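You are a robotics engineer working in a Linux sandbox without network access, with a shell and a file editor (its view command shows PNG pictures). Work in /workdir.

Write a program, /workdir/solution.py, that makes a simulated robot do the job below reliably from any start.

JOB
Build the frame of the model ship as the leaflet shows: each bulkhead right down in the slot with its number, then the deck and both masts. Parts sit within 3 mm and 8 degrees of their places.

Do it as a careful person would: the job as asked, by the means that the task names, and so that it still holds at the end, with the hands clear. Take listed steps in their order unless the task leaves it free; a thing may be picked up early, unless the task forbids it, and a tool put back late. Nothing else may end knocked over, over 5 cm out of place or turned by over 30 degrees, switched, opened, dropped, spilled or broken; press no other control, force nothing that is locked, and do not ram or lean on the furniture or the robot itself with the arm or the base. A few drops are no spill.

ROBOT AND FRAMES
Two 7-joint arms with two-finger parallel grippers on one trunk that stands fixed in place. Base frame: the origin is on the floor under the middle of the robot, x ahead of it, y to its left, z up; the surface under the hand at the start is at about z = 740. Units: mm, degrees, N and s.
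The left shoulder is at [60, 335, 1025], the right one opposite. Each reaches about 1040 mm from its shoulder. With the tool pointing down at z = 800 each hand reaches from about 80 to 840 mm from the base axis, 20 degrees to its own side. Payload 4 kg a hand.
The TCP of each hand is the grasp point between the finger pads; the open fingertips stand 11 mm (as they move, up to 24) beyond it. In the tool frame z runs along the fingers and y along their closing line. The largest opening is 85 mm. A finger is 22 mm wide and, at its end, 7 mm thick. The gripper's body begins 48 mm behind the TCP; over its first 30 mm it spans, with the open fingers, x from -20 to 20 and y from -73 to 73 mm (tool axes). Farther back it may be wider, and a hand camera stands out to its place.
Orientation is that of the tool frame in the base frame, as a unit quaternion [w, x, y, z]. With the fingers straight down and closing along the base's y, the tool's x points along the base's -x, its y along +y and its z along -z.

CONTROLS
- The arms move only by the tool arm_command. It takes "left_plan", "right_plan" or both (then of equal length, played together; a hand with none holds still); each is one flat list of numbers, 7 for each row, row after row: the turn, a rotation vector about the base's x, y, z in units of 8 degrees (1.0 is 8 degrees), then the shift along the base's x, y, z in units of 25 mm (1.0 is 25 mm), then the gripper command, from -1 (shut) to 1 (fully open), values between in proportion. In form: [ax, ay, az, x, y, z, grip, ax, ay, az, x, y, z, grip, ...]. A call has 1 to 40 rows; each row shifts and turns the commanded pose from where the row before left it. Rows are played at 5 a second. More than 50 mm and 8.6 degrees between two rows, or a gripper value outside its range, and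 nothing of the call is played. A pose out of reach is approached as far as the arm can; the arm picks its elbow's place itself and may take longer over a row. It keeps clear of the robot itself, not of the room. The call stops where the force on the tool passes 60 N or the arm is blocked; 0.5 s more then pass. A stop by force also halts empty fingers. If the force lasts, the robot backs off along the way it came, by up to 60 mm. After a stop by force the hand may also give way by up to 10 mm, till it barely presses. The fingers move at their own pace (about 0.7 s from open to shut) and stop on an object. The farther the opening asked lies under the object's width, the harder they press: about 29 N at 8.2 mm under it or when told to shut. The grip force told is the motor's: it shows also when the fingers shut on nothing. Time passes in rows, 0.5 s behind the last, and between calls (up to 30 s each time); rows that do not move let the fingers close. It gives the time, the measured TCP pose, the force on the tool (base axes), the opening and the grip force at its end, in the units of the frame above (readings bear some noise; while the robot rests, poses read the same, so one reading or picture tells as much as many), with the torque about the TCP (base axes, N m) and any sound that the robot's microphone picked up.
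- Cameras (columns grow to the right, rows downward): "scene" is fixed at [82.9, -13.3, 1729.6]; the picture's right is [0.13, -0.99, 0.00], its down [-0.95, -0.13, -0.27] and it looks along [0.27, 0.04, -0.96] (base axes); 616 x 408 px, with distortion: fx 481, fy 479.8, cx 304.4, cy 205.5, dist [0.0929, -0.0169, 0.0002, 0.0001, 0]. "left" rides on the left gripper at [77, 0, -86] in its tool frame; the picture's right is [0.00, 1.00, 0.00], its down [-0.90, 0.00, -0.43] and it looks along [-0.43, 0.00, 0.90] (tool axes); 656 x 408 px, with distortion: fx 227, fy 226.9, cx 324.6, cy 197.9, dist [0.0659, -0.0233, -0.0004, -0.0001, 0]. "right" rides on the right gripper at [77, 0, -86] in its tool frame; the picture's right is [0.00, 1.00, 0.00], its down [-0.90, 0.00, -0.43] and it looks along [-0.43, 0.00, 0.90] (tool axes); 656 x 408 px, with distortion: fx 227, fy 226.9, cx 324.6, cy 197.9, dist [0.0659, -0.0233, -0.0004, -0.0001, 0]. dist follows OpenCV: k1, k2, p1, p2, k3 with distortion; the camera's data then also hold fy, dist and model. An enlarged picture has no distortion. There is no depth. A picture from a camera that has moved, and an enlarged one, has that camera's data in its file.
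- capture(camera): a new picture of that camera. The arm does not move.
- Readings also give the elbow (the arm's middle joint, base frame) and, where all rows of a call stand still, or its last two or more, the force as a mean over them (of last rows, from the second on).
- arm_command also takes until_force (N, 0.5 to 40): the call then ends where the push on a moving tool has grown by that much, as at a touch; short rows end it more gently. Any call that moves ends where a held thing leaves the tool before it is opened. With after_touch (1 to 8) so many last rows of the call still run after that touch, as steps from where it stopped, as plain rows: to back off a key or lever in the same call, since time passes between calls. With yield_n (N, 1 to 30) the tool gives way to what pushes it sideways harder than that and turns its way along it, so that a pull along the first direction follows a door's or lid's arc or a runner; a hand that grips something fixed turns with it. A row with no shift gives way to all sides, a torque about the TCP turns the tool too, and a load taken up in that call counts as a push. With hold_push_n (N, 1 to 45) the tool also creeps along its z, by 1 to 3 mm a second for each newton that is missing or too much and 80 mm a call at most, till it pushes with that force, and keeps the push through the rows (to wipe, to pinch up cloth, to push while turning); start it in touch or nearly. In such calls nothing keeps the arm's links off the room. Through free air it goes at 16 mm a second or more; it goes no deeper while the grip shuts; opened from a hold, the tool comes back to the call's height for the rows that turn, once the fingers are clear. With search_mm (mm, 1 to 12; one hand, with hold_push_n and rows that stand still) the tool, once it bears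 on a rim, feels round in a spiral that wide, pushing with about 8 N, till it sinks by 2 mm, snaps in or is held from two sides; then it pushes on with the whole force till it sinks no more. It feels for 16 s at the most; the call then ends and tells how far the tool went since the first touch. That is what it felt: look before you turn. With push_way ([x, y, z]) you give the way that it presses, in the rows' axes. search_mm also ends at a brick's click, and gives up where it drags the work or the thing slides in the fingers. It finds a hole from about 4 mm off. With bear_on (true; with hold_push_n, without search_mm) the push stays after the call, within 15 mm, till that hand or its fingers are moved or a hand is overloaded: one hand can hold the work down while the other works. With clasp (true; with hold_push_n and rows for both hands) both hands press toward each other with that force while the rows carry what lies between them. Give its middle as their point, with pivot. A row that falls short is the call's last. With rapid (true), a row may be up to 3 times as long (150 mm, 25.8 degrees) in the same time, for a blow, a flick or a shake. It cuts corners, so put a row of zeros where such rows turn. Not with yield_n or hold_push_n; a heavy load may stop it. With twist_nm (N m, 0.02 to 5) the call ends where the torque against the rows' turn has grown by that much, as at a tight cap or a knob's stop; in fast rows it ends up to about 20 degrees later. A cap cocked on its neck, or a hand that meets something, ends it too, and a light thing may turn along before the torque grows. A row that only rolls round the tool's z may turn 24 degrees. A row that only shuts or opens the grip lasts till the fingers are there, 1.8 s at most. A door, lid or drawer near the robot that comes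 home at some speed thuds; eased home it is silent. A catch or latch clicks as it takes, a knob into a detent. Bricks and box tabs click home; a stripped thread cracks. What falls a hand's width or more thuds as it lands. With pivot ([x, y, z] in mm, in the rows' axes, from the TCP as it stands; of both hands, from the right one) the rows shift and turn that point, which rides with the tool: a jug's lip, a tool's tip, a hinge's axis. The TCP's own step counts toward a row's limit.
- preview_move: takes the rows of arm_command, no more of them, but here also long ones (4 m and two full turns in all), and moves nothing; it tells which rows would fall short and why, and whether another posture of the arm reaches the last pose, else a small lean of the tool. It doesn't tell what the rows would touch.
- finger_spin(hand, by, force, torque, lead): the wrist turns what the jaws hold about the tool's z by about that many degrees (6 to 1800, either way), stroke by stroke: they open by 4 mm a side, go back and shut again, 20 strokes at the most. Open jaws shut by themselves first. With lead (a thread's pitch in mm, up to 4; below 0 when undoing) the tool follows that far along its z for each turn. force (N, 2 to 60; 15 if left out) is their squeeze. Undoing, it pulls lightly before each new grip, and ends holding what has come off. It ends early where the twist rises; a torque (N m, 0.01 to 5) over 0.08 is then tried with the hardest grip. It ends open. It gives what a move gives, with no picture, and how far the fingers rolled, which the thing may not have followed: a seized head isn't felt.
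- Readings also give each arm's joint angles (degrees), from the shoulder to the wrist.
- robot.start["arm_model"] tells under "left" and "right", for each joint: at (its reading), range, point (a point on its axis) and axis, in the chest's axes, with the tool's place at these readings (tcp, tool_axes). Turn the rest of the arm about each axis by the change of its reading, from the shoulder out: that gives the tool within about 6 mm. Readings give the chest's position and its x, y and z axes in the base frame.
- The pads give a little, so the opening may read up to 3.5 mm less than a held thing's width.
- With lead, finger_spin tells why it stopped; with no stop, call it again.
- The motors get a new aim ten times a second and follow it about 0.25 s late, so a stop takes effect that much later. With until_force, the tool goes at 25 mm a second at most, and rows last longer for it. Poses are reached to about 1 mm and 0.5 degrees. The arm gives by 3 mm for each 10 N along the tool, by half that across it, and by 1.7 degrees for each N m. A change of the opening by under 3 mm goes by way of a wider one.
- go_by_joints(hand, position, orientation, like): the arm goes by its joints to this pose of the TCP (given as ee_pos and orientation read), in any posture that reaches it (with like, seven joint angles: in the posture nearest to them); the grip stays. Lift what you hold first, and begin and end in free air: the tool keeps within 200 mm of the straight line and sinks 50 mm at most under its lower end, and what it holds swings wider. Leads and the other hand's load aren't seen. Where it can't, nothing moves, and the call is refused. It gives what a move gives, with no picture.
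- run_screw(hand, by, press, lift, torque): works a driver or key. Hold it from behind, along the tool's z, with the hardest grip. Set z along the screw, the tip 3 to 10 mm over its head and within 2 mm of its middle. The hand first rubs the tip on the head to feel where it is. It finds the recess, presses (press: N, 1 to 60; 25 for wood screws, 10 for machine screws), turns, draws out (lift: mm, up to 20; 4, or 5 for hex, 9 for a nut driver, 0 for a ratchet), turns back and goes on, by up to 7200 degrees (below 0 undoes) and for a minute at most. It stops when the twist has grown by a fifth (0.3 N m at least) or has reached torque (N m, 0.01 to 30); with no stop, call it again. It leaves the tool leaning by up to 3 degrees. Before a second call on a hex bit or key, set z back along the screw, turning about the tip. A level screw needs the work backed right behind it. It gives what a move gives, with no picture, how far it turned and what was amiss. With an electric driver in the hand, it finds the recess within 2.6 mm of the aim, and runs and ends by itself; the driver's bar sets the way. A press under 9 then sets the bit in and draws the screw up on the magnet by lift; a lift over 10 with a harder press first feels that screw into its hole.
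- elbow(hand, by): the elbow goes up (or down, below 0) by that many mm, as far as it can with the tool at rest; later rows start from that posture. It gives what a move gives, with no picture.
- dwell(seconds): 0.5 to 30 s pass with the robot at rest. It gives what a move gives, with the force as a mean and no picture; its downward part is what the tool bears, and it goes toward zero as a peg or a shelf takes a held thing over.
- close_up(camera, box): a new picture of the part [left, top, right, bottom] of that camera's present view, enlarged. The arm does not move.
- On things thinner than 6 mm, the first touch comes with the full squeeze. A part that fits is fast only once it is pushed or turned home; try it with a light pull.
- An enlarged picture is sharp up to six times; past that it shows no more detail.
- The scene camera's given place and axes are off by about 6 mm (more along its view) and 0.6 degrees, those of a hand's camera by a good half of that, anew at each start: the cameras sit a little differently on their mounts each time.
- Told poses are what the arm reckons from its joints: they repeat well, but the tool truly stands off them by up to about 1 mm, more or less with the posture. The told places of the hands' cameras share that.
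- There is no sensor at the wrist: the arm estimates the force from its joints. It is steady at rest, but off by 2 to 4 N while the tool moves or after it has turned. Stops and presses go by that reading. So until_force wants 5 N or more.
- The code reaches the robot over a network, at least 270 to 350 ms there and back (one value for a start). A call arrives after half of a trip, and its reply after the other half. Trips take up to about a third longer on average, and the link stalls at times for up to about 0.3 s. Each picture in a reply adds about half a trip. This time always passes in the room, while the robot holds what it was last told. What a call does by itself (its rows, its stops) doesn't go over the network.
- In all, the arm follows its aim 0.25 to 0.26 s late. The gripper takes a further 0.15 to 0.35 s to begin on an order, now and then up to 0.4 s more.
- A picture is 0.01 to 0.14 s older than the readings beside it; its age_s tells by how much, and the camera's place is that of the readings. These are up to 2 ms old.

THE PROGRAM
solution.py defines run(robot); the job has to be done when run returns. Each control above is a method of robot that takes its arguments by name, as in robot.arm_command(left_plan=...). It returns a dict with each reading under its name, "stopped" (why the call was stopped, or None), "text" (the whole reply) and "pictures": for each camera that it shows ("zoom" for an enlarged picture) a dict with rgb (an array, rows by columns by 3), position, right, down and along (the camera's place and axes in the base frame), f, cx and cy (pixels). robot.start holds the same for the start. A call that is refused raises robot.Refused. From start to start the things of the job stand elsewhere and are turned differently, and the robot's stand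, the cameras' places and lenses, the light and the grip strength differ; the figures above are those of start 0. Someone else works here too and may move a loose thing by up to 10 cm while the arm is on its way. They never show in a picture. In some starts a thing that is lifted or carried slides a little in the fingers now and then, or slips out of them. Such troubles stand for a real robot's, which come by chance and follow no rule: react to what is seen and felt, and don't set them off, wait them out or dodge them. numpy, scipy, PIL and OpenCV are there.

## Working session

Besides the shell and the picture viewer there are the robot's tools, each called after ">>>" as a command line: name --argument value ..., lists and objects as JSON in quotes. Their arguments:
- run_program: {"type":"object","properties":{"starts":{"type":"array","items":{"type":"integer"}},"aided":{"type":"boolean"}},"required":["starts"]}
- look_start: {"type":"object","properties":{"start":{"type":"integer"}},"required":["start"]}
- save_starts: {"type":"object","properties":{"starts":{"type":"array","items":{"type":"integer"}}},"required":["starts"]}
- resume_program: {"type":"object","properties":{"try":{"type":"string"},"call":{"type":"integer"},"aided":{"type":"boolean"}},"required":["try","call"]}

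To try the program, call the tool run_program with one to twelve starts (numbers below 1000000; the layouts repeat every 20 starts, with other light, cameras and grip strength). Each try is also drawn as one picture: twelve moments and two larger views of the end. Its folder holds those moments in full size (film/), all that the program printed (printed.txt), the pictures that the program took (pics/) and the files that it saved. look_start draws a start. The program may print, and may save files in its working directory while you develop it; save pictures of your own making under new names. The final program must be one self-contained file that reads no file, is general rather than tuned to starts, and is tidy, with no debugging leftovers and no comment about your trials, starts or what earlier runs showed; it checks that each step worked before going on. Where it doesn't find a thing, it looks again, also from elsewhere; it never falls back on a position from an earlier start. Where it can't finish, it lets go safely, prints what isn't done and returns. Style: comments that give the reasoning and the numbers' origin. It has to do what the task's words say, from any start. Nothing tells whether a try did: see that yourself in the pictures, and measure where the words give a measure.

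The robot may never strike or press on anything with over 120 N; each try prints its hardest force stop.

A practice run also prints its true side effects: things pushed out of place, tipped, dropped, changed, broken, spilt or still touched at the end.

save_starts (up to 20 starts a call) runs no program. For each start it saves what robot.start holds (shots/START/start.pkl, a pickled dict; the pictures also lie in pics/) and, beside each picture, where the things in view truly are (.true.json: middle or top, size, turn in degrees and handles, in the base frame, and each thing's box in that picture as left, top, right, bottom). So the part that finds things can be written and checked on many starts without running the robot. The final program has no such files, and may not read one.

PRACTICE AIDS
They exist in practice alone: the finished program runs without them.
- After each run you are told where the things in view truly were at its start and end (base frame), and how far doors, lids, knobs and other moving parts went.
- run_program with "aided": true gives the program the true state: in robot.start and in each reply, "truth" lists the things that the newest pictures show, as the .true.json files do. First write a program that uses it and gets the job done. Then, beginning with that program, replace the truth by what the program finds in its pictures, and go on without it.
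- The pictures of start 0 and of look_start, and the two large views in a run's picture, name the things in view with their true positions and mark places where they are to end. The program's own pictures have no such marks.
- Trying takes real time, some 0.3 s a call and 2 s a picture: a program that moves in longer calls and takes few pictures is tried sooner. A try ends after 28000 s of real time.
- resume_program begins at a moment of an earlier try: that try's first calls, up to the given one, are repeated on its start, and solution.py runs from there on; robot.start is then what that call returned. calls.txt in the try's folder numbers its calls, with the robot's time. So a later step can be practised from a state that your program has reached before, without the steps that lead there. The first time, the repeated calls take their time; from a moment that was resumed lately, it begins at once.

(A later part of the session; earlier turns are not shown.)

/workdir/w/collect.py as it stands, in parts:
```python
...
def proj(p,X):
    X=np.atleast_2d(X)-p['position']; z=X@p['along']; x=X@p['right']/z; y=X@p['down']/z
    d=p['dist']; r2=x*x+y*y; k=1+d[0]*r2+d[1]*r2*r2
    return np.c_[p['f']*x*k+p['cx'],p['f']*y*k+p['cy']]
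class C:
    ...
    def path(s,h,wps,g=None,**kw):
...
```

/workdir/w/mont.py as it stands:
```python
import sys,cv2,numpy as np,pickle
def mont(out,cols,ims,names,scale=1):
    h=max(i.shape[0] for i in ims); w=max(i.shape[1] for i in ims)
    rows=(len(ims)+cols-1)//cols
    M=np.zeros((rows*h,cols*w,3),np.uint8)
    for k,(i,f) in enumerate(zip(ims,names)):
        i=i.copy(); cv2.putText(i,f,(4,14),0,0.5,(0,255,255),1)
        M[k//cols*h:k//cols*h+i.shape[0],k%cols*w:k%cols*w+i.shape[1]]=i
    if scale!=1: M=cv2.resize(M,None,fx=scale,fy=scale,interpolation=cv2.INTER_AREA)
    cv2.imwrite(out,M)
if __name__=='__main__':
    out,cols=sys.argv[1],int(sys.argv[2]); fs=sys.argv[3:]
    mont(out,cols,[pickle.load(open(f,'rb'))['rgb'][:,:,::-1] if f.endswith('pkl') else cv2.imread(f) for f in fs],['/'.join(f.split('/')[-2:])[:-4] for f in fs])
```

View /workdir/w/a.png

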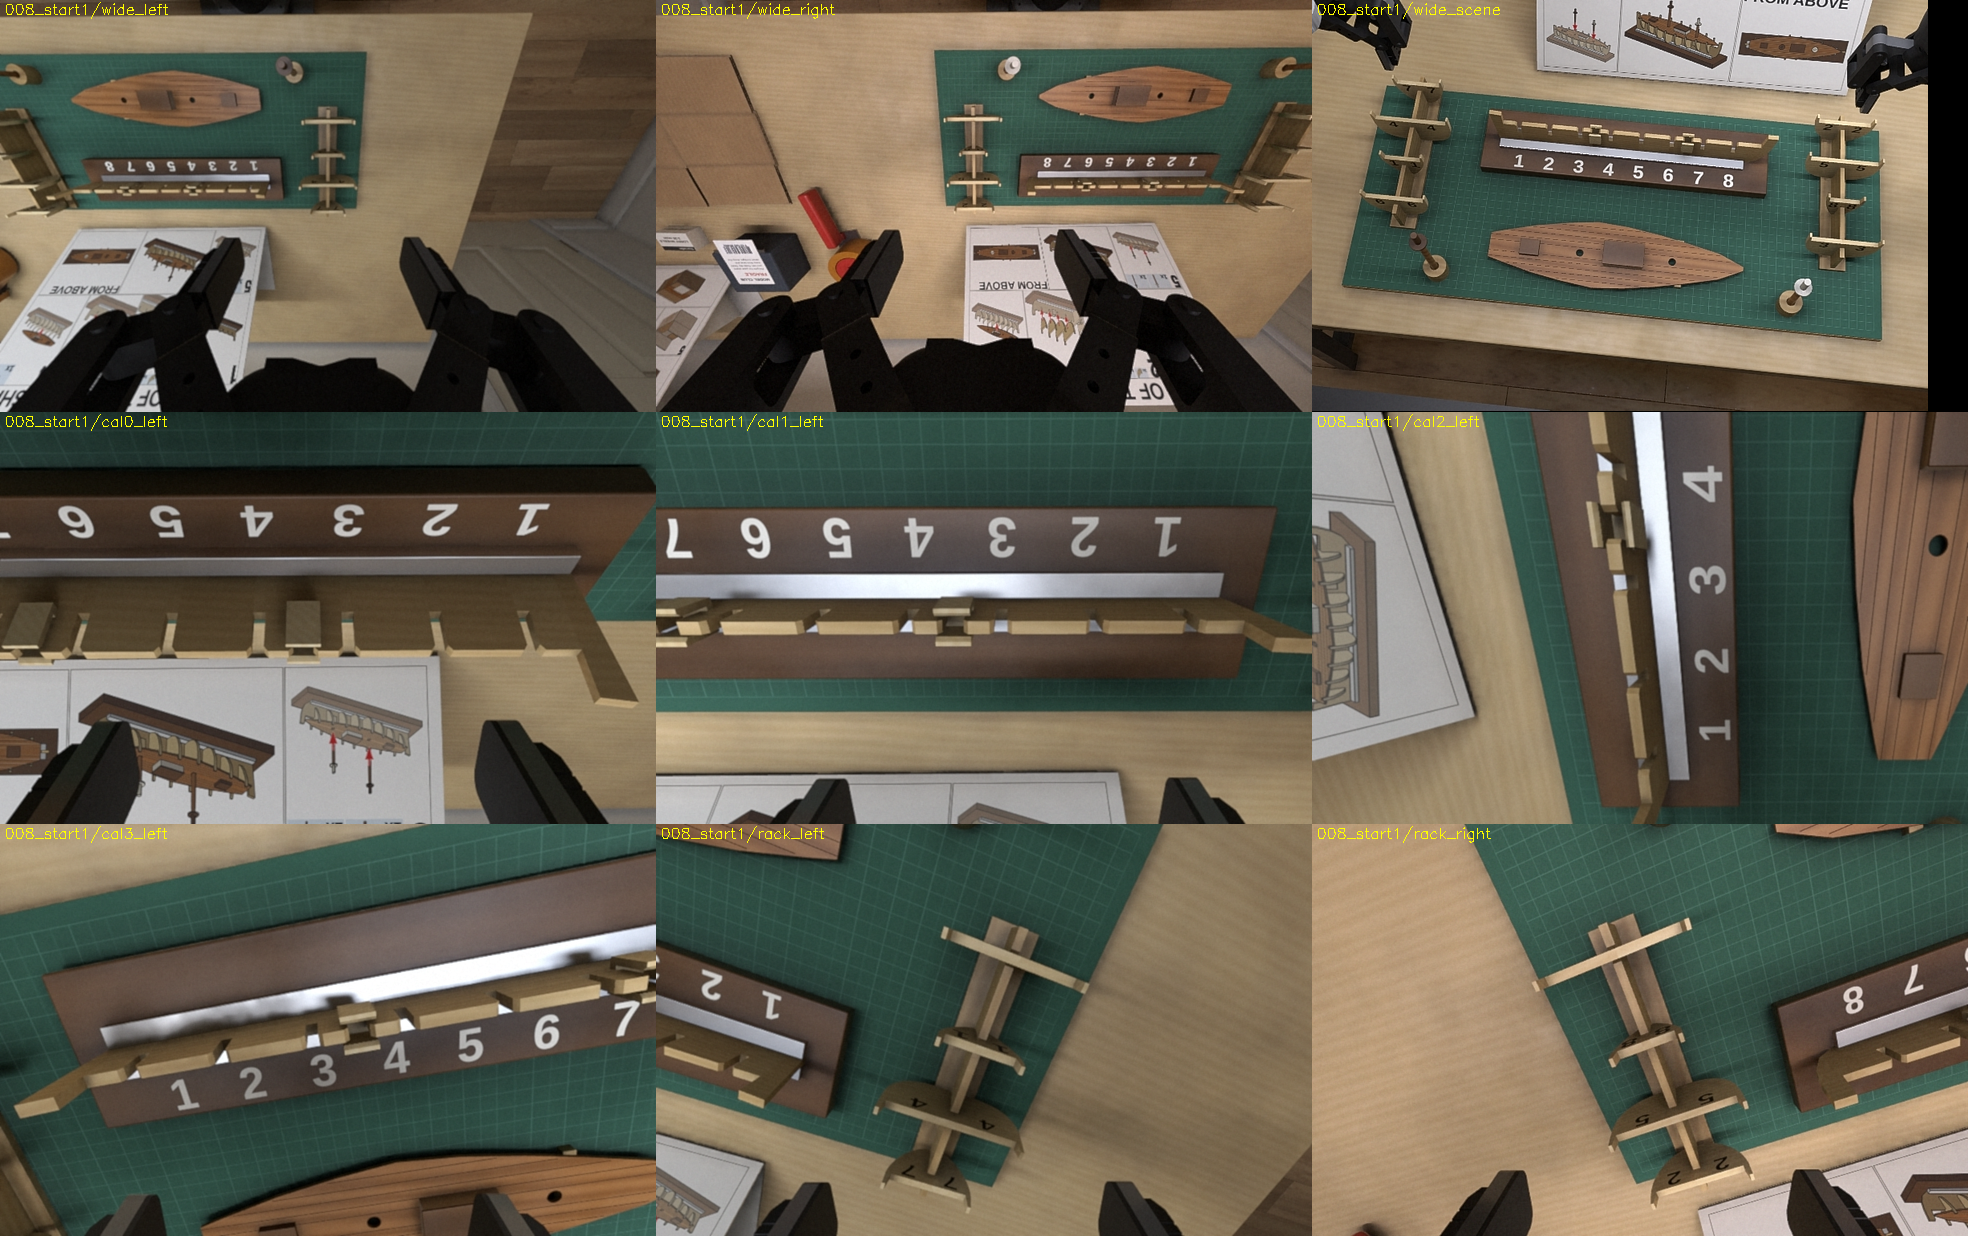

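View /workdir/w/b.png

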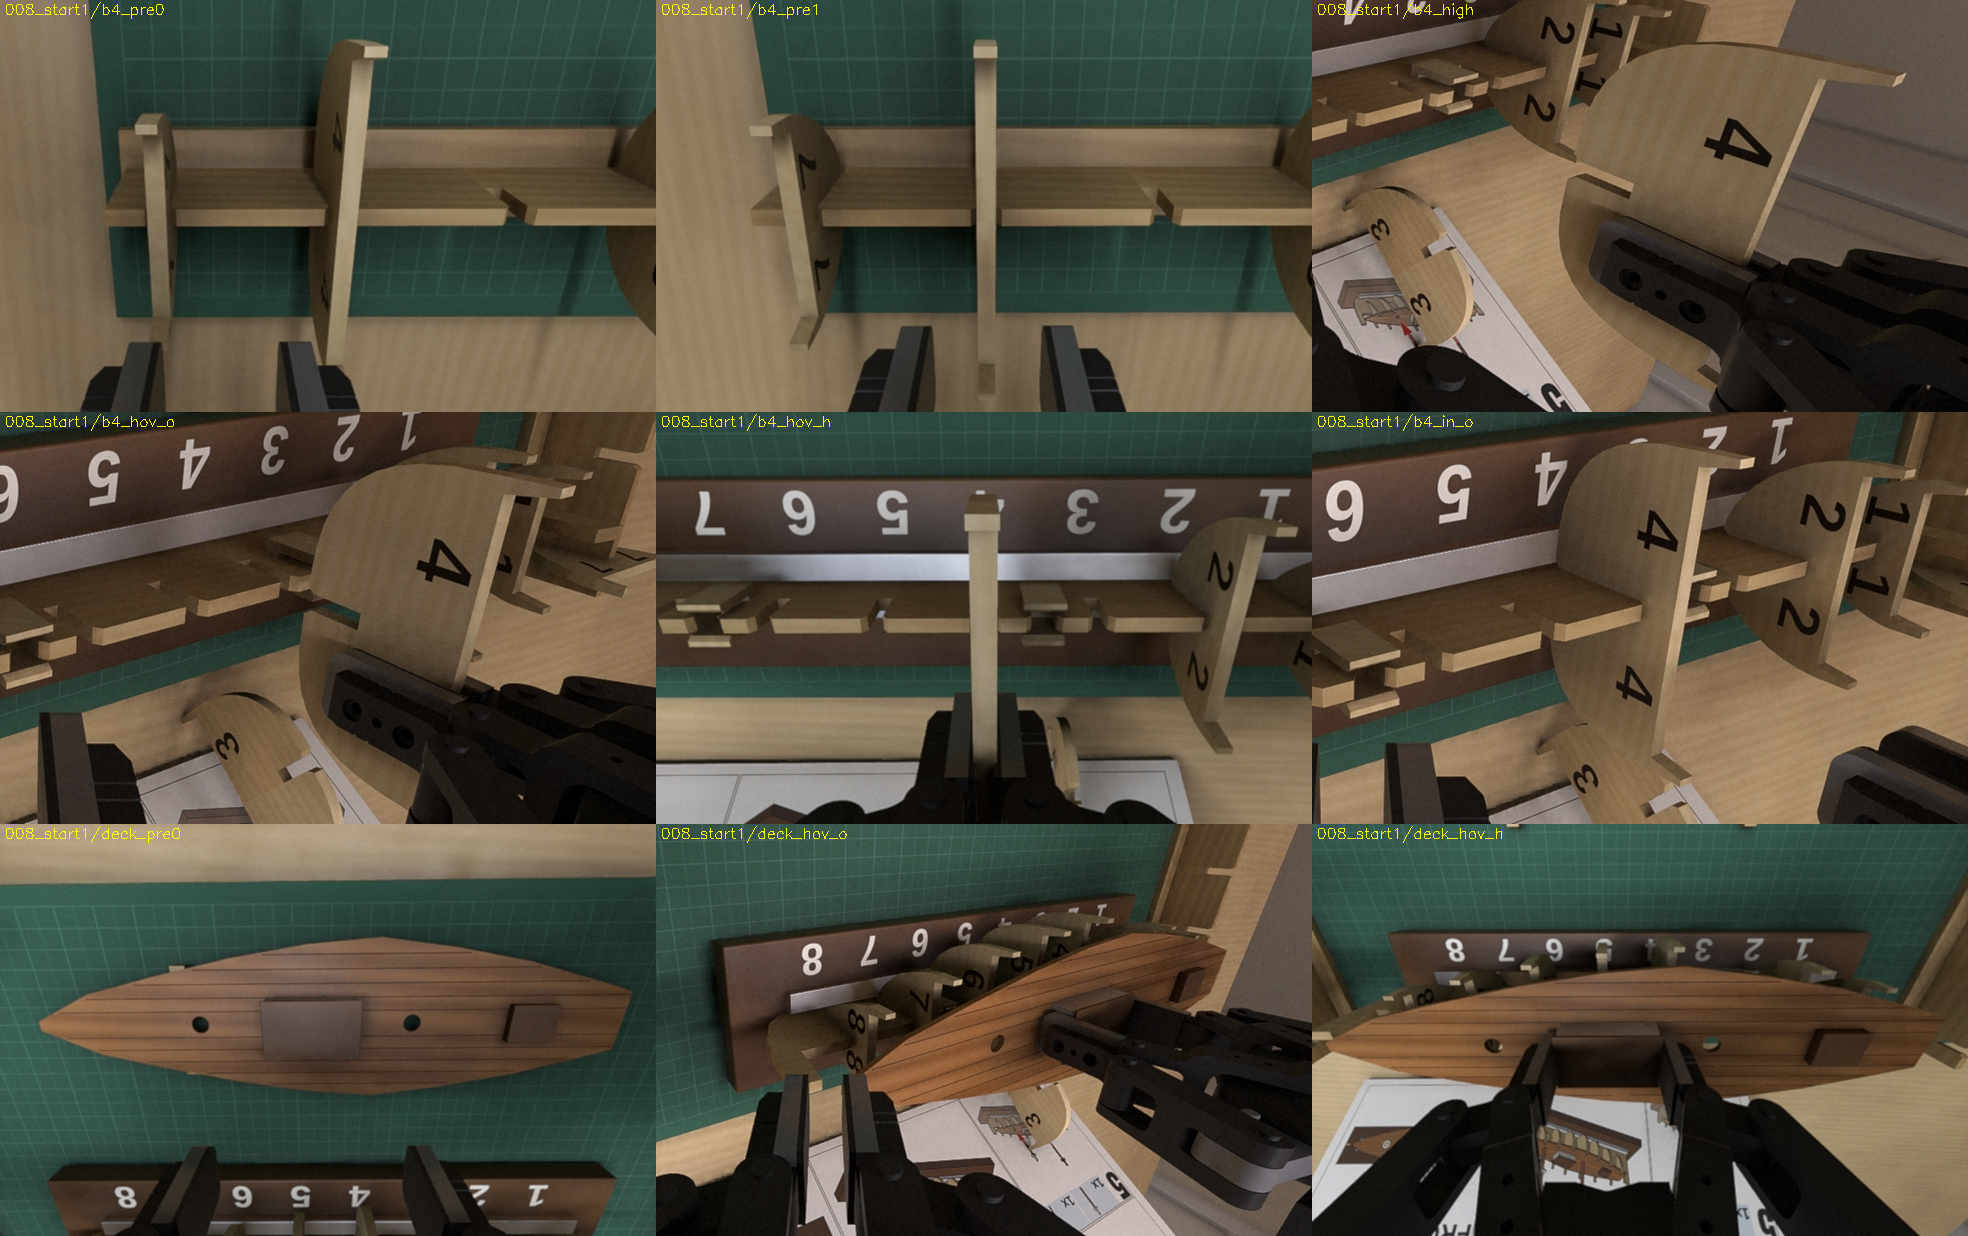

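```bash
mkdir -p /workdir/w/src && cd /workdir/w/src && cat > 1_geom.py <<'E'
"""Builds the frame of the model ship: bulkheads 1 to 8, the deck, then both masts.

Every piece of the kit is described as a few flat plates. A piece is found by matching the edges
of its plates to the edges in the hand cameras' pictures. One hand carries a piece while the other
watches from the side; both cameras see piece and keel together, so their own errors cancel and a
piece that has slid in the fingers is still set in square. Units: mm, degrees, N.
"""
import itertools

import cv2
import numpy as np
from numpy.linalg import inv, norm
from scipy.spatial.transform import Rotation


# ---------------------------------------------------------------------------------------------
# Poses and shapes
# ---------------------------------------------------------------------------------------------

def pose(shift=(0, 0, 0), turn=(0, 0, 0)):
    """4x4 pose from a shift and a rotation vector; either may be an array of many."""
    shift, turn = np.broadcast_arrays(np.array(shift, float), np.array(turn, float))
    T = np.zeros(shift.shape[:-1] + (4, 4))
    rotation = Rotation.from_rotvec(np.radians(turn).reshape(-1, 3))
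    T[..., :3, :3] = rotation.as_matrix().reshape(shift.shape + (3,))
    T[..., :3, 3] = shift
    T[..., 3, 3] = 1
    return T


def at(x=0, y=0, z=0):
    return pose((x, y, z))


def turned(x=0, y=0, z=0):
    return pose(turn=(x, y, z))


def turn_of(T):
    return np.degrees(Rotation.from_matrix(T[..., :3, :3]).as_rotvec())


def apply(T, points):
    return np.asarray(points, float) @ T[:3, :3].T + T[:3, 3]


def cross2(a, b):
    return a[..., 0] * b[..., 1] - a[..., 1] * b[..., 0]


class Plate:
    """An outline (and holes) in two axes, drawn out from lo to hi along the third axis."""

    def __init__(self, axis, lo, hi, *rings):
        self.axis = "xyz".index(axis)
        self.plane = [i for i in range(3) if i != self.axis]
        self.rings = []
        for i, ring in enumerate(rings):
            # The outline runs anticlockwise and holes clockwise: the wood is always to the left.
            ring = np.array(ring, float)
            anticlockwise = cross2(ring, np.roll(ring, -1, 0)).sum() > 0
            self.rings.append(ring if anticlockwise == (i == 0) else ring[::-1])
        self.corners = np.vstack(self.rings)
        self.sides = np.vstack([np.roll(ring, -1, 0) - ring for ring in self.rings])
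        self.lo = self.lift(self.corners.min(0), lo)
        self.hi = self.lift(self.corners.max(0), hi)

    def lift(self, point, height):
        return np.insert(np.array(point, float), self.axis, height)

    def edges(self):
        """Each edge as its two ends and the normals of the two faces that meet in it."""
        lo, hi = self.lo[self.axis], self.hi[self.axis]
        cap = self.lift((0, 0), 1)
        for ring in self.rings:
            ends = np.roll(ring, -1, 0)
            walls = [self.lift((d[1], -d[0]), 0) / norm(d) for d in ends - ring]
            for i, (a, b) in enumerate(zip(ring, ends)):
                yield self.lift(a, lo), self.lift(b, lo), walls[i], -cap
                yield self.lift(a, hi), self.lift(b, hi), walls[i], cap
                yield self.lift(a, lo), self.lift(a, hi), walls[i], walls[i - 1]

    def covers(self, flat):
        """Even-odd test: which points of the plate's plane lie on it."""
        to = flat[:, None] - self.corners
        straddles = (to[..., 1] < 0) != (to[..., 1] < self.sides[:, 1])
        beside = (cross2(self.sides, to) > 0) == (self.sides[:, 1] > 0)
        return (straddles & beside).sum(1) % 2 == 1

    def contains(self, points):
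        inside = ((points > self.lo) & (points < self.hi)).all(1)
        if inside.any():
            inside[inside] = self.covers(points[inside][:, self.plane])
        return inside

    def hit(self, eye, rays):
        """At what multiple of each ray from the eye the plate is entered (inf for a miss)."""
        a, b = (self.lo - eye) / rays, (self.hi - eye) / rays
        enter, leave = np.minimum(a, b).max(1), np.maximum(a, b).min(1)
        result = np.full(len(rays), np.inf)
        near = np.flatnonzero((enter < leave) & (enter > 0))
        if len(near):
            enter, span, way = enter[near], (leave - enter)[near], rays[near][:, self.plane]
            start = eye[self.plane] + enter[:, None] * way
            to = self.corners - start[:, None]
            slant = cross2(way[:, None], self.sides) + 1e-12
            far, along = cross2(to, self.sides) / slant, cross2(to, way[:, None]) / slant
            far[(far < 0) | (far > span[:, None]) | (along < 0) | (along > 1)] = np.inf
            result[near] = enter + np.where(self.covers(start), 0, far.min(1))
        return result


def box(x0, x1, y0, y1, z0, z1):
    return Plate("z", z0, z1, [(x0, y0), (x1, y0), (x1, y1), (x0, y1)])


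def circle(radius, y=0, sides=16):
    angles = np.arange(sides) * 2 * np.pi / sides
    return np.c_[radius * np.cos(angles), y + radius * np.sin(angles)]


def mirrored(half):
    return list(half) + [(-a, b) for a, b in reversed(half)]


class Thing:
    """Plates with a pose in the base frame, and points spaced along all their edges."""

    def __init__(self, name, plates, spacing=2.0):
        self.name, self.plates, self.T = name, plates, None
        rows = []
        for a, b, face1, face2 in itertools.chain(*(plate.edges() for plate in plates)):
            length = norm(b - a)
            count = max(1, round(length / spacing))
            steps = (np.arange(count)[:, None] + 0.5) / count
            shared = np.r_[(b - a) / length, face1, face2, length / count]
            rows.append(np.c_[a + steps * (b - a), np.tile(shared, (count, 1))])
        rows = np.vstack(rows)
        self.points, self.tangents, self.face1, self.face2 = np.split(rows[:, :12], 4, axis=1)
        self.lengths = rows[:, 12]
        # Faces that meet at under 35 degrees are shaded too much alike to show their edge.
        self.sharp = (self.face1 * self.face2).sum(1) < np.cos(np.radians(35))

    def showing(self, eye, pick=slice(None)):
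        """Weight of each edge point seen from eye (own frame): contour 1, crease 0.5, else 0."""
        front1, front2 = (eye @ face[pick].T > (face[pick] * self.points[pick]).sum(1)
                          for face in (self.face1, self.face2))
        return (front1 ^ front2) + np.float32(0.5) * (front1 & front2 & self.sharp[pick])


def first_hit(things, eye, rays):
    nearest = np.full(len(rays), np.inf)
    for thing in things:
        own_eye, own_rays = apply(inv(thing.T), eye), rays @ thing.T[:3, :3] + 1e-9
        for plate in thing.plates:
            nearest = np.minimum(nearest, plate.hit(own_eye, own_rays))
    return nearest


E
cat > 2_kit.py <<'E'
WIDTHS = {1: 52, 2: 72, 3: 86, 4: 96, 5: 90, 6: 78, 7: 62, 8: 44}
DEPTHS = {1: 41, 2: 45, 3: 48, 4: 49, 5: 48, 6: 47, 7: 45, 8: 42}
SLOTS = {n: 171 - 38 * n for n in WIDTHS}
SOCKETS = {"tall mast": 38, "short mast": -76}
MAST_LENGTHS = {"tall mast": 135, "short mast": 108}


def notch(middle, half, top, floor):
    """A slot with a 2 mm chamfer at its mouth, as outline points in rising order."""
    side = [(half + 2, top), (half, top - 2), (half, floor)]
    return [(middle - d, z) for d, z in side] + [(middle + d, z) for d, z in side[::-1]]


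def make_keel():
    cuts = [(y, 2.7, 67, 47) for y in SLOTS.values()] + [(y, 4.5, 67, 50.5) for y in SOCKETS.values()]
    outline = [(160.4, 25), (-160, 25), (-168.6, 36), (-174.3, 49), (-181.3, 94), (-168.7, 94), (-165, 67)]
    for cut in sorted(cuts):
        outline += notch(*cut)
    outline += [(151.7, 67), (151.7, 90), (166, 90)]
    cheeks = [box(x - 1.5, x + 1.5, y - 7, y + 7, 45, 67) for y in SOCKETS.values() for x in (-6, 6)]
    return Thing("keel", [Plate("x", -2.5, 2.5, outline), box(-42, 42, -182, 182, 0, 18),
                          box(-14, 14, -150, 160, 18, 25.5)] + cheeks, 3)


def make_bulkhead(n):
    half, depth = WIDTHS[n] / 2, DEPTHS[n]
    a = np.radians(np.linspace(0, 80, 9))
    hull = list(zip(4.7 + (half - 4.7) * np.cos(a) ** .9, -depth * np.sin(a)))
    side = [(half - 4, 0), (half - 3, 12), (half, 12)] + hull + [(4.7, -depth), (2.7, 2 - depth), (2.7, -31)]
    return Thing(f"bulkhead {n}", [Plate("y", -2.5, 2.5, mirrored(side))])


def make_deck():
    side = [(15.5, 150.6)] + [(WIDTHS[n] / 2 - 5.5, SLOTS[n]) for n in WIDTHS] + [(2.5, -163)]
    holes = [circle(4.8, y) for y in SOCKETS.values()]
    return Thing("deck", [Plate("z", 0, 3, mirrored(side), *holes), box(-15, 15, -41, 9, 3, 17.6),
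                          box(-10, 10, 88, 112, 3, 8.3)], 3)


def make_mast(name):
    length = MAST_LENGTHS[name]
    return Thing(name, [Plate("z", 0, length, circle(4)), Plate("z", length - 23, length - 20, circle(10))], 3)


def tip_length(width):
    return np.sqrt(57.5 ** 2 - (width / 2 - 5.7) ** 2) - 33


def make_gripper(width):
    y, tip = width / 2, tip_length(width)
    plates = [box(-38, 38, -45, 45, -300, -48)]
    for s in (1, -1):
        finger = [(y, tip), (y + 7, tip), (y + 14, tip - 20), (y + 16, tip - 38), (y, tip - 38)]
        links = [(y, tip - 38), (y + 16, tip - 38), (y + 32, tip - 45), (y + 32, tip - 60), (70, -78), (45, -100),
                 (8, -100), (8, -70)]
        plates += [Plate("x", -half, half, [(s * a, b) for a, b in outline])
                   for half, outline in ((11, finger), (20, links))]
    return Thing("hand", plates, 4)


E
cat > 3_see.py <<'E'
# ---------------------------------------------------------------------------------------------
# Seeing
# ---------------------------------------------------------------------------------------------

DIRECTIONS = 12  # edge directions told apart in a search, 15 degrees each


def sample(image, u, v):
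    return cv2.remap(image, np.float32(u), np.float32(v), cv2.INTER_LINEAR)


class Mount:
    """How a camera truly sits, relative to its told place."""

    def __init__(self):
        self.T = np.eye(4)


class View:
    """An enlarged (so undistorted) picture, its camera's pose and its colour gradients."""

    def __init__(self, picture, mount, hands):
        self.T = np.eye(4)
        axes = np.array([picture[key] for key in ("right", "down", "along")]).T
        self.T[:3, :3] = Rotation.from_matrix(axes).as_matrix()
        self.T[:3, 3] = picture["position"]
        self.mount, self.hands, self.f = mount, hands, picture["f"]
        self.K = np.array([[self.f, 0, picture["cx"]], [0, self.f, picture["cy"]], [0, 0, 1]])
        self.rgb = np.asarray(picture["rgb"])
        self.height, self.width = self.rgb.shape[:2]
        # In the logarithm an edge is as strong in shade as in light; the 25 keeps grain in the
        # darkest parts from counting.
        level = np.log(cv2.GaussianBlur(np.float32(self.rgb), (0, 0), 1.0) + 25)
        du, dv = (cv2.Sobel(level, cv2.CV_32F, *order, scale=1 / 8) for order in ((1, 0), (0, 1)))
        self.tensor = np.dstack([(du * du).sum(2), (du * dv).sum(2), (dv * dv).sum(2)])
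        self.green = level[..., 1] - level[..., 0] > 0.15
        self.maps = {}

    @property
    def camera(self):
        return self.T @ self.mount.T

    def project(self, points):
        image = apply(inv(self.camera), points) @ self.K.T
        depth = np.maximum(image[..., 2], 1e-3)
        return image[..., :2] / depth[..., None], depth

    def within(self, u, v, margin=3):
        return (u > margin) & (v > margin) & (u < self.width - 1 - margin) & (v < self.height - 1 - margin)

    def rays(self, pixels):
        """Rays of depth 1 through these pixels, in the base's axes."""
        return np.c_[pixels, np.ones(len(pixels))] @ inv(self.K).T @ self.camera[:3, :3].T

    def edge_maps(self, shrink):
        """Per direction, how near each cell of shrink x shrink pixels is to an edge (at most 1)."""
        if shrink not in self.maps:
            uu, uv, vv = np.moveaxis(self.tensor, 2, 0)
            across = np.arctan2(2 * uv, uu - vv) / 2
            slope = np.sqrt(np.hypot(uu - vv, 2 * uv))
            v, u = np.indices(slope.shape)
            ridge = np.ones(slope.shape, bool)
            for s in (1, -1):
                ridge &= slope >= sample(slope, u + s * np.cos(across), v + s * np.sin(across))
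            mat = cv2.erode(np.uint8(self.green), np.ones((5, 5), np.uint8))
            strength = trust(slope) * ridge * (1 - mat)
            small = lambda image: cv2.resize(np.float32(image), None, fx=1 / shrink, fy=1 / shrink,
                                             interpolation=cv2.INTER_AREA)
            bare = cv2.erode(small(mat), np.ones((3, 3), np.uint8))
            maps = []
            for k in range(DIRECTIONS):
                off = np.cos(across - k * np.pi / DIRECTIONS)
                lines = small(strength * np.exp(-(off / 0.35) ** 2)) * shrink
                # A blur of 1 cell leaves 0.4 of a line's height. Clutter matches everything,
                # so the wider mean is taken off; no edge of a piece lies on the bare mat.
                near = np.minimum(cv2.GaussianBlur(lines, (0, 0), 1) / 0.4, 1)
                maps.append(near - 0.5 * cv2.GaussianBlur(near, (0, 0), 4) - 0.3 * bare)
            self.maps[shrink] = np.array(maps)
        return self.maps[shrink]


def trust(slope):
    """0 for grain and wood figure, 1 for a clear edge (a step of some 10 % in brightness)."""
    return np.clip((slope - 0.012) / 0.04, 0, 1)


class Outline:
    """The visible edge points of a thing in a view, with the picture's edges beside each."""

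    def __init__(self, thing, view, others, reach):
        camera = view.camera
        eye = camera[:3, 3]
        points = apply(thing.T, thing.points)
        pixels, depth = view.project(points)
        weight = thing.showing(apply(inv(thing.T), eye)) * view.within(*pixels.T)
        keep = np.flatnonzero(weight)
        rays = points[keep] - eye
        keep = keep[first_hit({thing, *others, *view.hands}, eye, rays) > 1 - 0.7 / norm(rays, axis=1)]
        points, self.pixels, depth = points[keep], pixels[keep], depth[keep]
        # Each point is matched only across its edge: along the normal of the plane through the
        # edge and the eye. Distances are in mm along that normal.
        rays = points - eye
        normal = np.cross(rays / norm(rays, axis=1)[:, None], thing.tangents[keep] @ thing.T[:3, :3].T)
        seen_length = norm(normal, axis=1) + 1e-9
        normal /= seen_length[:, None]
        self.weight = weight[keep] * thing.lengths[keep] * seen_length
        own, seen = normal @ thing.T[:3, :3], normal @ camera[:3, :3]
        self.by_thing = np.c_[own, np.radians(np.cross(thing.points[keep], own))]
        self.by_camera = -np.c_[seen, np.radians(np.cross(apply(inv(camera), points), seen))]
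        flat = norm(seen[:, :2], axis=1)
        self.across, self.pixel = seen[:, :2] / flat[:, None], flat * depth / view.f
        self.thing, self.view = thing, view
        self.offsets = self.strengths = np.zeros((0, 1))
        if len(keep):
            self.find_edges(reach)

    def find_edges(self, reach):
        count = int(np.clip(reach / np.median(self.pixel), 3, 60)) + 1
        steps = np.arange(-count, count + 1)
        (u, v), (a, b) = self.pixels.T[..., None], self.across.T[..., None]
        uu, uv, vv = np.moveaxis(sample(self.view.tensor, u + a * steps, v + b * steps), 2, 0)
        power = np.maximum(uu * a * a + 2 * uv * a * b + vv * b * b, 0)
        slope = np.sqrt(power)
        before, here, after = slope[:, :-2], slope[:, 1:-1], slope[:, 2:]
        # An edge counts if it runs within about 25 degrees of the model's.
        parallel = np.clip((power / (uu + vv + 1e-9) - 0.75) / 0.15, 0, 1)[:, 1:-1]
        self.strengths = trust(here) * parallel * ((here > before) & (here >= after))
        fraction = np.clip((after - before) / (2 * (2 * here - before - after) + 1e-9), -0.5, 0.5)
        self.offsets = (steps[1:-1] + fraction) * self.pixel[:, None]

    def support(self, moved, tolerance):
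        """How much each picture edge speaks for its point, once that has moved by so much."""
        tolerance = np.maximum(tolerance, 0.8 * self.pixel)[:, None]
        return self.strengths * np.exp(-0.5 * ((self.offsets - np.c_[moved]) / tolerance) ** 2)


def agreement(thing, views, others, tolerance=0.5):
    """The share of a thing's visible edges that the pictures bear out."""
    outlines = [Outline(thing, view, others, 3 * tolerance) for view in views]
    found = sum(o.weight @ np.minimum(2 * o.support(0, tolerance).max(1), 1) for o in outlines)
    return found / (sum(o.weight.sum() for o in outlines) + 20)


def fit(free, views, others, tolerance=2.0):
    """Moves things, views and mounts until the things' edges lie on those of the pictures.

    free tells for each of them how far it is likely to be off (three shifts, three turns, in its
    own axes). Each point is drawn to all edges near it, and the circle narrows step by step.
    """
    # The told pose of a hand is good to about 1 mm; its turn repeats much better than that.
    free = {**{view: (0.5, 0.5, 0.5, 0.1, 0.1, 0.1) for view in views}, **free}
    columns = {item: slice(6 * i, 6 * i + 6) for i, item in enumerate(free)}
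    origin = {item: item.T for item in free}
    prior = 1 / np.concatenate(list(free.values())) ** 2.0
    total = np.zeros(len(prior))
    for circle_mm in np.geomspace(tolerance, 0.3, 4):
        outlines = [Outline(thing, view, others, 3 * circle_mm)
                    for thing in free if isinstance(thing, Thing) for view in views]
        slopes = [np.zeros((len(o.weight), len(prior))) for o in outlines]
        for o, J in zip(outlines, slopes):
            J[:, columns[o.thing]] = o.by_thing
            for item in {o.view, o.view.mount} & set(free):
                J[:, columns[item]] = o.by_camera
        step = np.zeros(len(prior))
        for _ in range(6):
            A, b = np.diag(prior), -prior * total
            for o, J in zip(outlines, slopes):
                support = o.support(J @ step, circle_mm)
                votes = support.sum(1) + 1e-9
                # Errors along an edge go together: 10 mm of it count as one reading of 0.3 mm.
                weight = o.weight / 10 * votes / (votes + 0.2) / np.maximum(0.3, 0.7 * o.pixel) ** 2
                A += J.T @ (J * weight[:, None])
                b += J.T @ (weight * (support * o.offsets).sum(1) / votes)
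            step = np.linalg.solve(A, b)
        total += step
        for item, column in columns.items():
            item.T = origin[item] @ pose(*total[column].reshape(2, 3))


E
cat > ../dv.py <<'E'
import sys,glob,pickle,time,numpy as np,cv2
sys.path.insert(0,'/workdir/w')
from mont import mont
src=''.join(open(f).read() for f in sorted(glob.glob('/workdir/w/src/[1-9]*.py')))
open('/workdir/w/main.py','w').write(src.rstrip()+'\n')
from main import *
import main
np.set_printoptions(precision=2,suppress=True,linewidth=160)
STARTS=[1,3,5,7,8,9,10,12,16,20]
def toolT(st,h):
    q=st[h+'_orientation']; T=np.eye(4); T[:3,:3]=Rotation.from_quat([q[1],q[2],q[3],q[0]]).as_matrix(); T[:3,3]=st[h+'_ee_pos']; return T
def load(path,mounts):
    p=pickle.load(open(path,'rb')); hands=[]
    for h in('left','right'):
        g=make_gripper(p['state'][h+'_grip_width']); g.T=toolT(p['state'],h); hands.append(g)
    v=View(p,mounts[p['cam']],hands); v.p=p; v.name=path.split('/')[-1][:-4]; return v
def draw(v,things,others=(),scale=1,tol=0.5,hands=False):
    im=cv2.resize(v.rgb[:,:,::-1].copy(),None,fx=scale,fy=scale,interpolation=cv2.INTER_CUBIC)
    for t in list(things)+(list(v.hands) if hands else []):
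        o=Outline(t,v,list(things)+list(others),1.5)
        s=o.support(0,tol).max(1) if len(o.weight) else []
        for u,k in zip(o.pixels,s):
            c=(0,255,0) if k>.25 else (0,0,255)
            cv2.circle(im,tuple(int(x) for x in((u+.5)*scale-.5)*16),14,c,-1,cv2.LINE_AA,4)
    return im
def truth(v,name,w=None):
    l=[t for t in v.p['truth'] if t['name']==name and (w is None or w in t['size'][1:2])]
    return l[0] if l else None
E
cd /workdir && cat > w/t1.py <<'E'
from dv import *
out={}
for s in STARTS:
    M={h:Mount() for h in('left','right','scene')}
    V=[load(f'runs/008_start{s}/cal{i}_{h}.pkl',M) for h in('left','right') for i in range(4)]
    keel=make_keel(); c=np.array(truth(V[0],'keel')['centre']); c[2]=751; keel.T=pose(c)
    t=time.time()
    fr={keel:(5,5,5,.5,.5,1),M['left']:(3,3,3,.4,.4,.4),M['right']:(3,3,3,.4,.4,.4)}
    fit(fr,V,[],4); fit(fr,V,[],1)
    print(s,round(time.time()-t,1),keel.T[:3,3]-c,turn_of(keel.T),[ (M[h].T[:3,3],turn_of(M[h].T)) for h in('left','right')],np.array([agreement(keel,[v],[]) for v in V]))
    out[s]=(keel.T,{h:M[h].T for h in M})
    if s==1: mont('w/a.png',2,[draw(v,[keel],scale=1.5) for v in V[:2]+V[3:7]],[v.name for v in V[:2]+V[3:7]])
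pickle.dump(out,open('w/cal.pkl','wb'))
E
python3 w/t1.py | sed 's/array//g'
```

```text
1 0.4 [-0.07  0.06 -1.21] [-0.07 -0.34  0.06] [(([ 1.3 , -0.96,  0.1 ]), ([ 0.13, -0.31,  0.18])), (([-0.01,  2.49, -2.54]), ([0.18, 0.01, 0.21]))] [0.85 0.89 0.86 0.86 0.88 0.9  0.89 0.86]
3 2.4 [ 0.55 -0.12  0.02] [-0.03 -0.43  0.04] [(([ 3.88,  1.03, -1.41]), ([-0.03, -0.06, -0.07])), (([-1.32, -1.39,  3.34]), ([ 0.24, -0.19,  0.18]))] [0.84 0.9  0.83 0.86 0.86 0.87 0.86 0.88]
5 0.4 [ 0.06 -0.2  -0.91] [-0.01 -0.24 -0.12] [(([ 1.47, -1.39, -2.92]), ([ 0.16,  0.07, -0.01])), (([ 1.18, -0.8 , -5.39]), ([0.16, 0.2 , 0.18]))] [0.89 0.81 0.76 0.87 0.85 0.87 0.9  0.86]
7 0.4 [ 0.4   0.52 -0.75] [ 0.06 -0.38  0.13] [(([-0.61, -2.68, -2.98]), ([ 0.19, -0.17, -0.01])), (([3.92, 0.07, 0.37]), ([ 0.19,  0.06, -0.11]))] [0.87 0.84 0.86 0.85 0.86 0.9  0.9  0.87]
8 0.4 [-0.21  0.38  0.67] [ 0.02 -0.3   0.04] [(([-2.17,  2.03, -4.68]), ([0.16, 0.18, 0.3 ])), (([ 1.59, -2.27,  7.29]), ([ 0.2 ,  0.25, -0.06]))] [0.84 0.91 0.88 0.83 0.85 0.87 0.87 0.86]
9 0.4 [ 0.97  0.52 -0.39] [ 0.01 -0.56  0.  ] [(([-2.64,  2.1 , -2.08]), ([ 0.16, -0.31, -0.07])), (([-2.92, -1.16,  0.94]), ([ 0.11, -0.07,  0.28]))] [0.9  0.88 0.87 0.85 0.88 0.89 0.88 0.85]
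10 0.5 [ 0.17  0.55 -0.42] [ 0.07 -0.3  -0.05] [(([4.35, 1.72, 0.16]), ([0.3 , 0.14, 0.24])), (([2.84, 2.64, 1.88]), ([ 0.03, -0.35, -0.09]))] [0.86 0.9  0.84 0.87 0.88 0.91 0.9  0.86]
12 0.5 [0.63 0.79 0.15] [ 0.12 -0.4  -0.02] [(([ 1.28, -1.45, -1.14]), ([ 0.13, -0.44, -0.1 ])), (([-0.08, -1.12,  3.24]), ([-0.16, -0.12,  0.06]))] [0.89 0.88 0.87 0.87 0.9  0.87 0.87 0.88]
16 0.5 [ 0.41 -0.22 -0.43] [-0.01 -0.33  0.12] [(([-2.26, -3.7 , -1.5 ]), ([ 0.09, -0.08, -0.11])), (([-3.38, -2.26, -3.1 ]), ([-0.  , -0.02, -0.11]))] [0.85 0.86 0.9  0.85 0.88 0.84 0.79 0.88]
20 0.4 [ 0.93  0.37 -0.73] [-0.02 -0.29  0.02] [(([-3.07, -5.34, -0.19]), ([-0.2 , -0.16, -0.11])), (([ 0.83, -2.94, -4.29]), ([ 0.15, -0.21,  0.05]))] [0.87 0.79 0.89 0.84 0.88 0.78 0.88 0.88]
```

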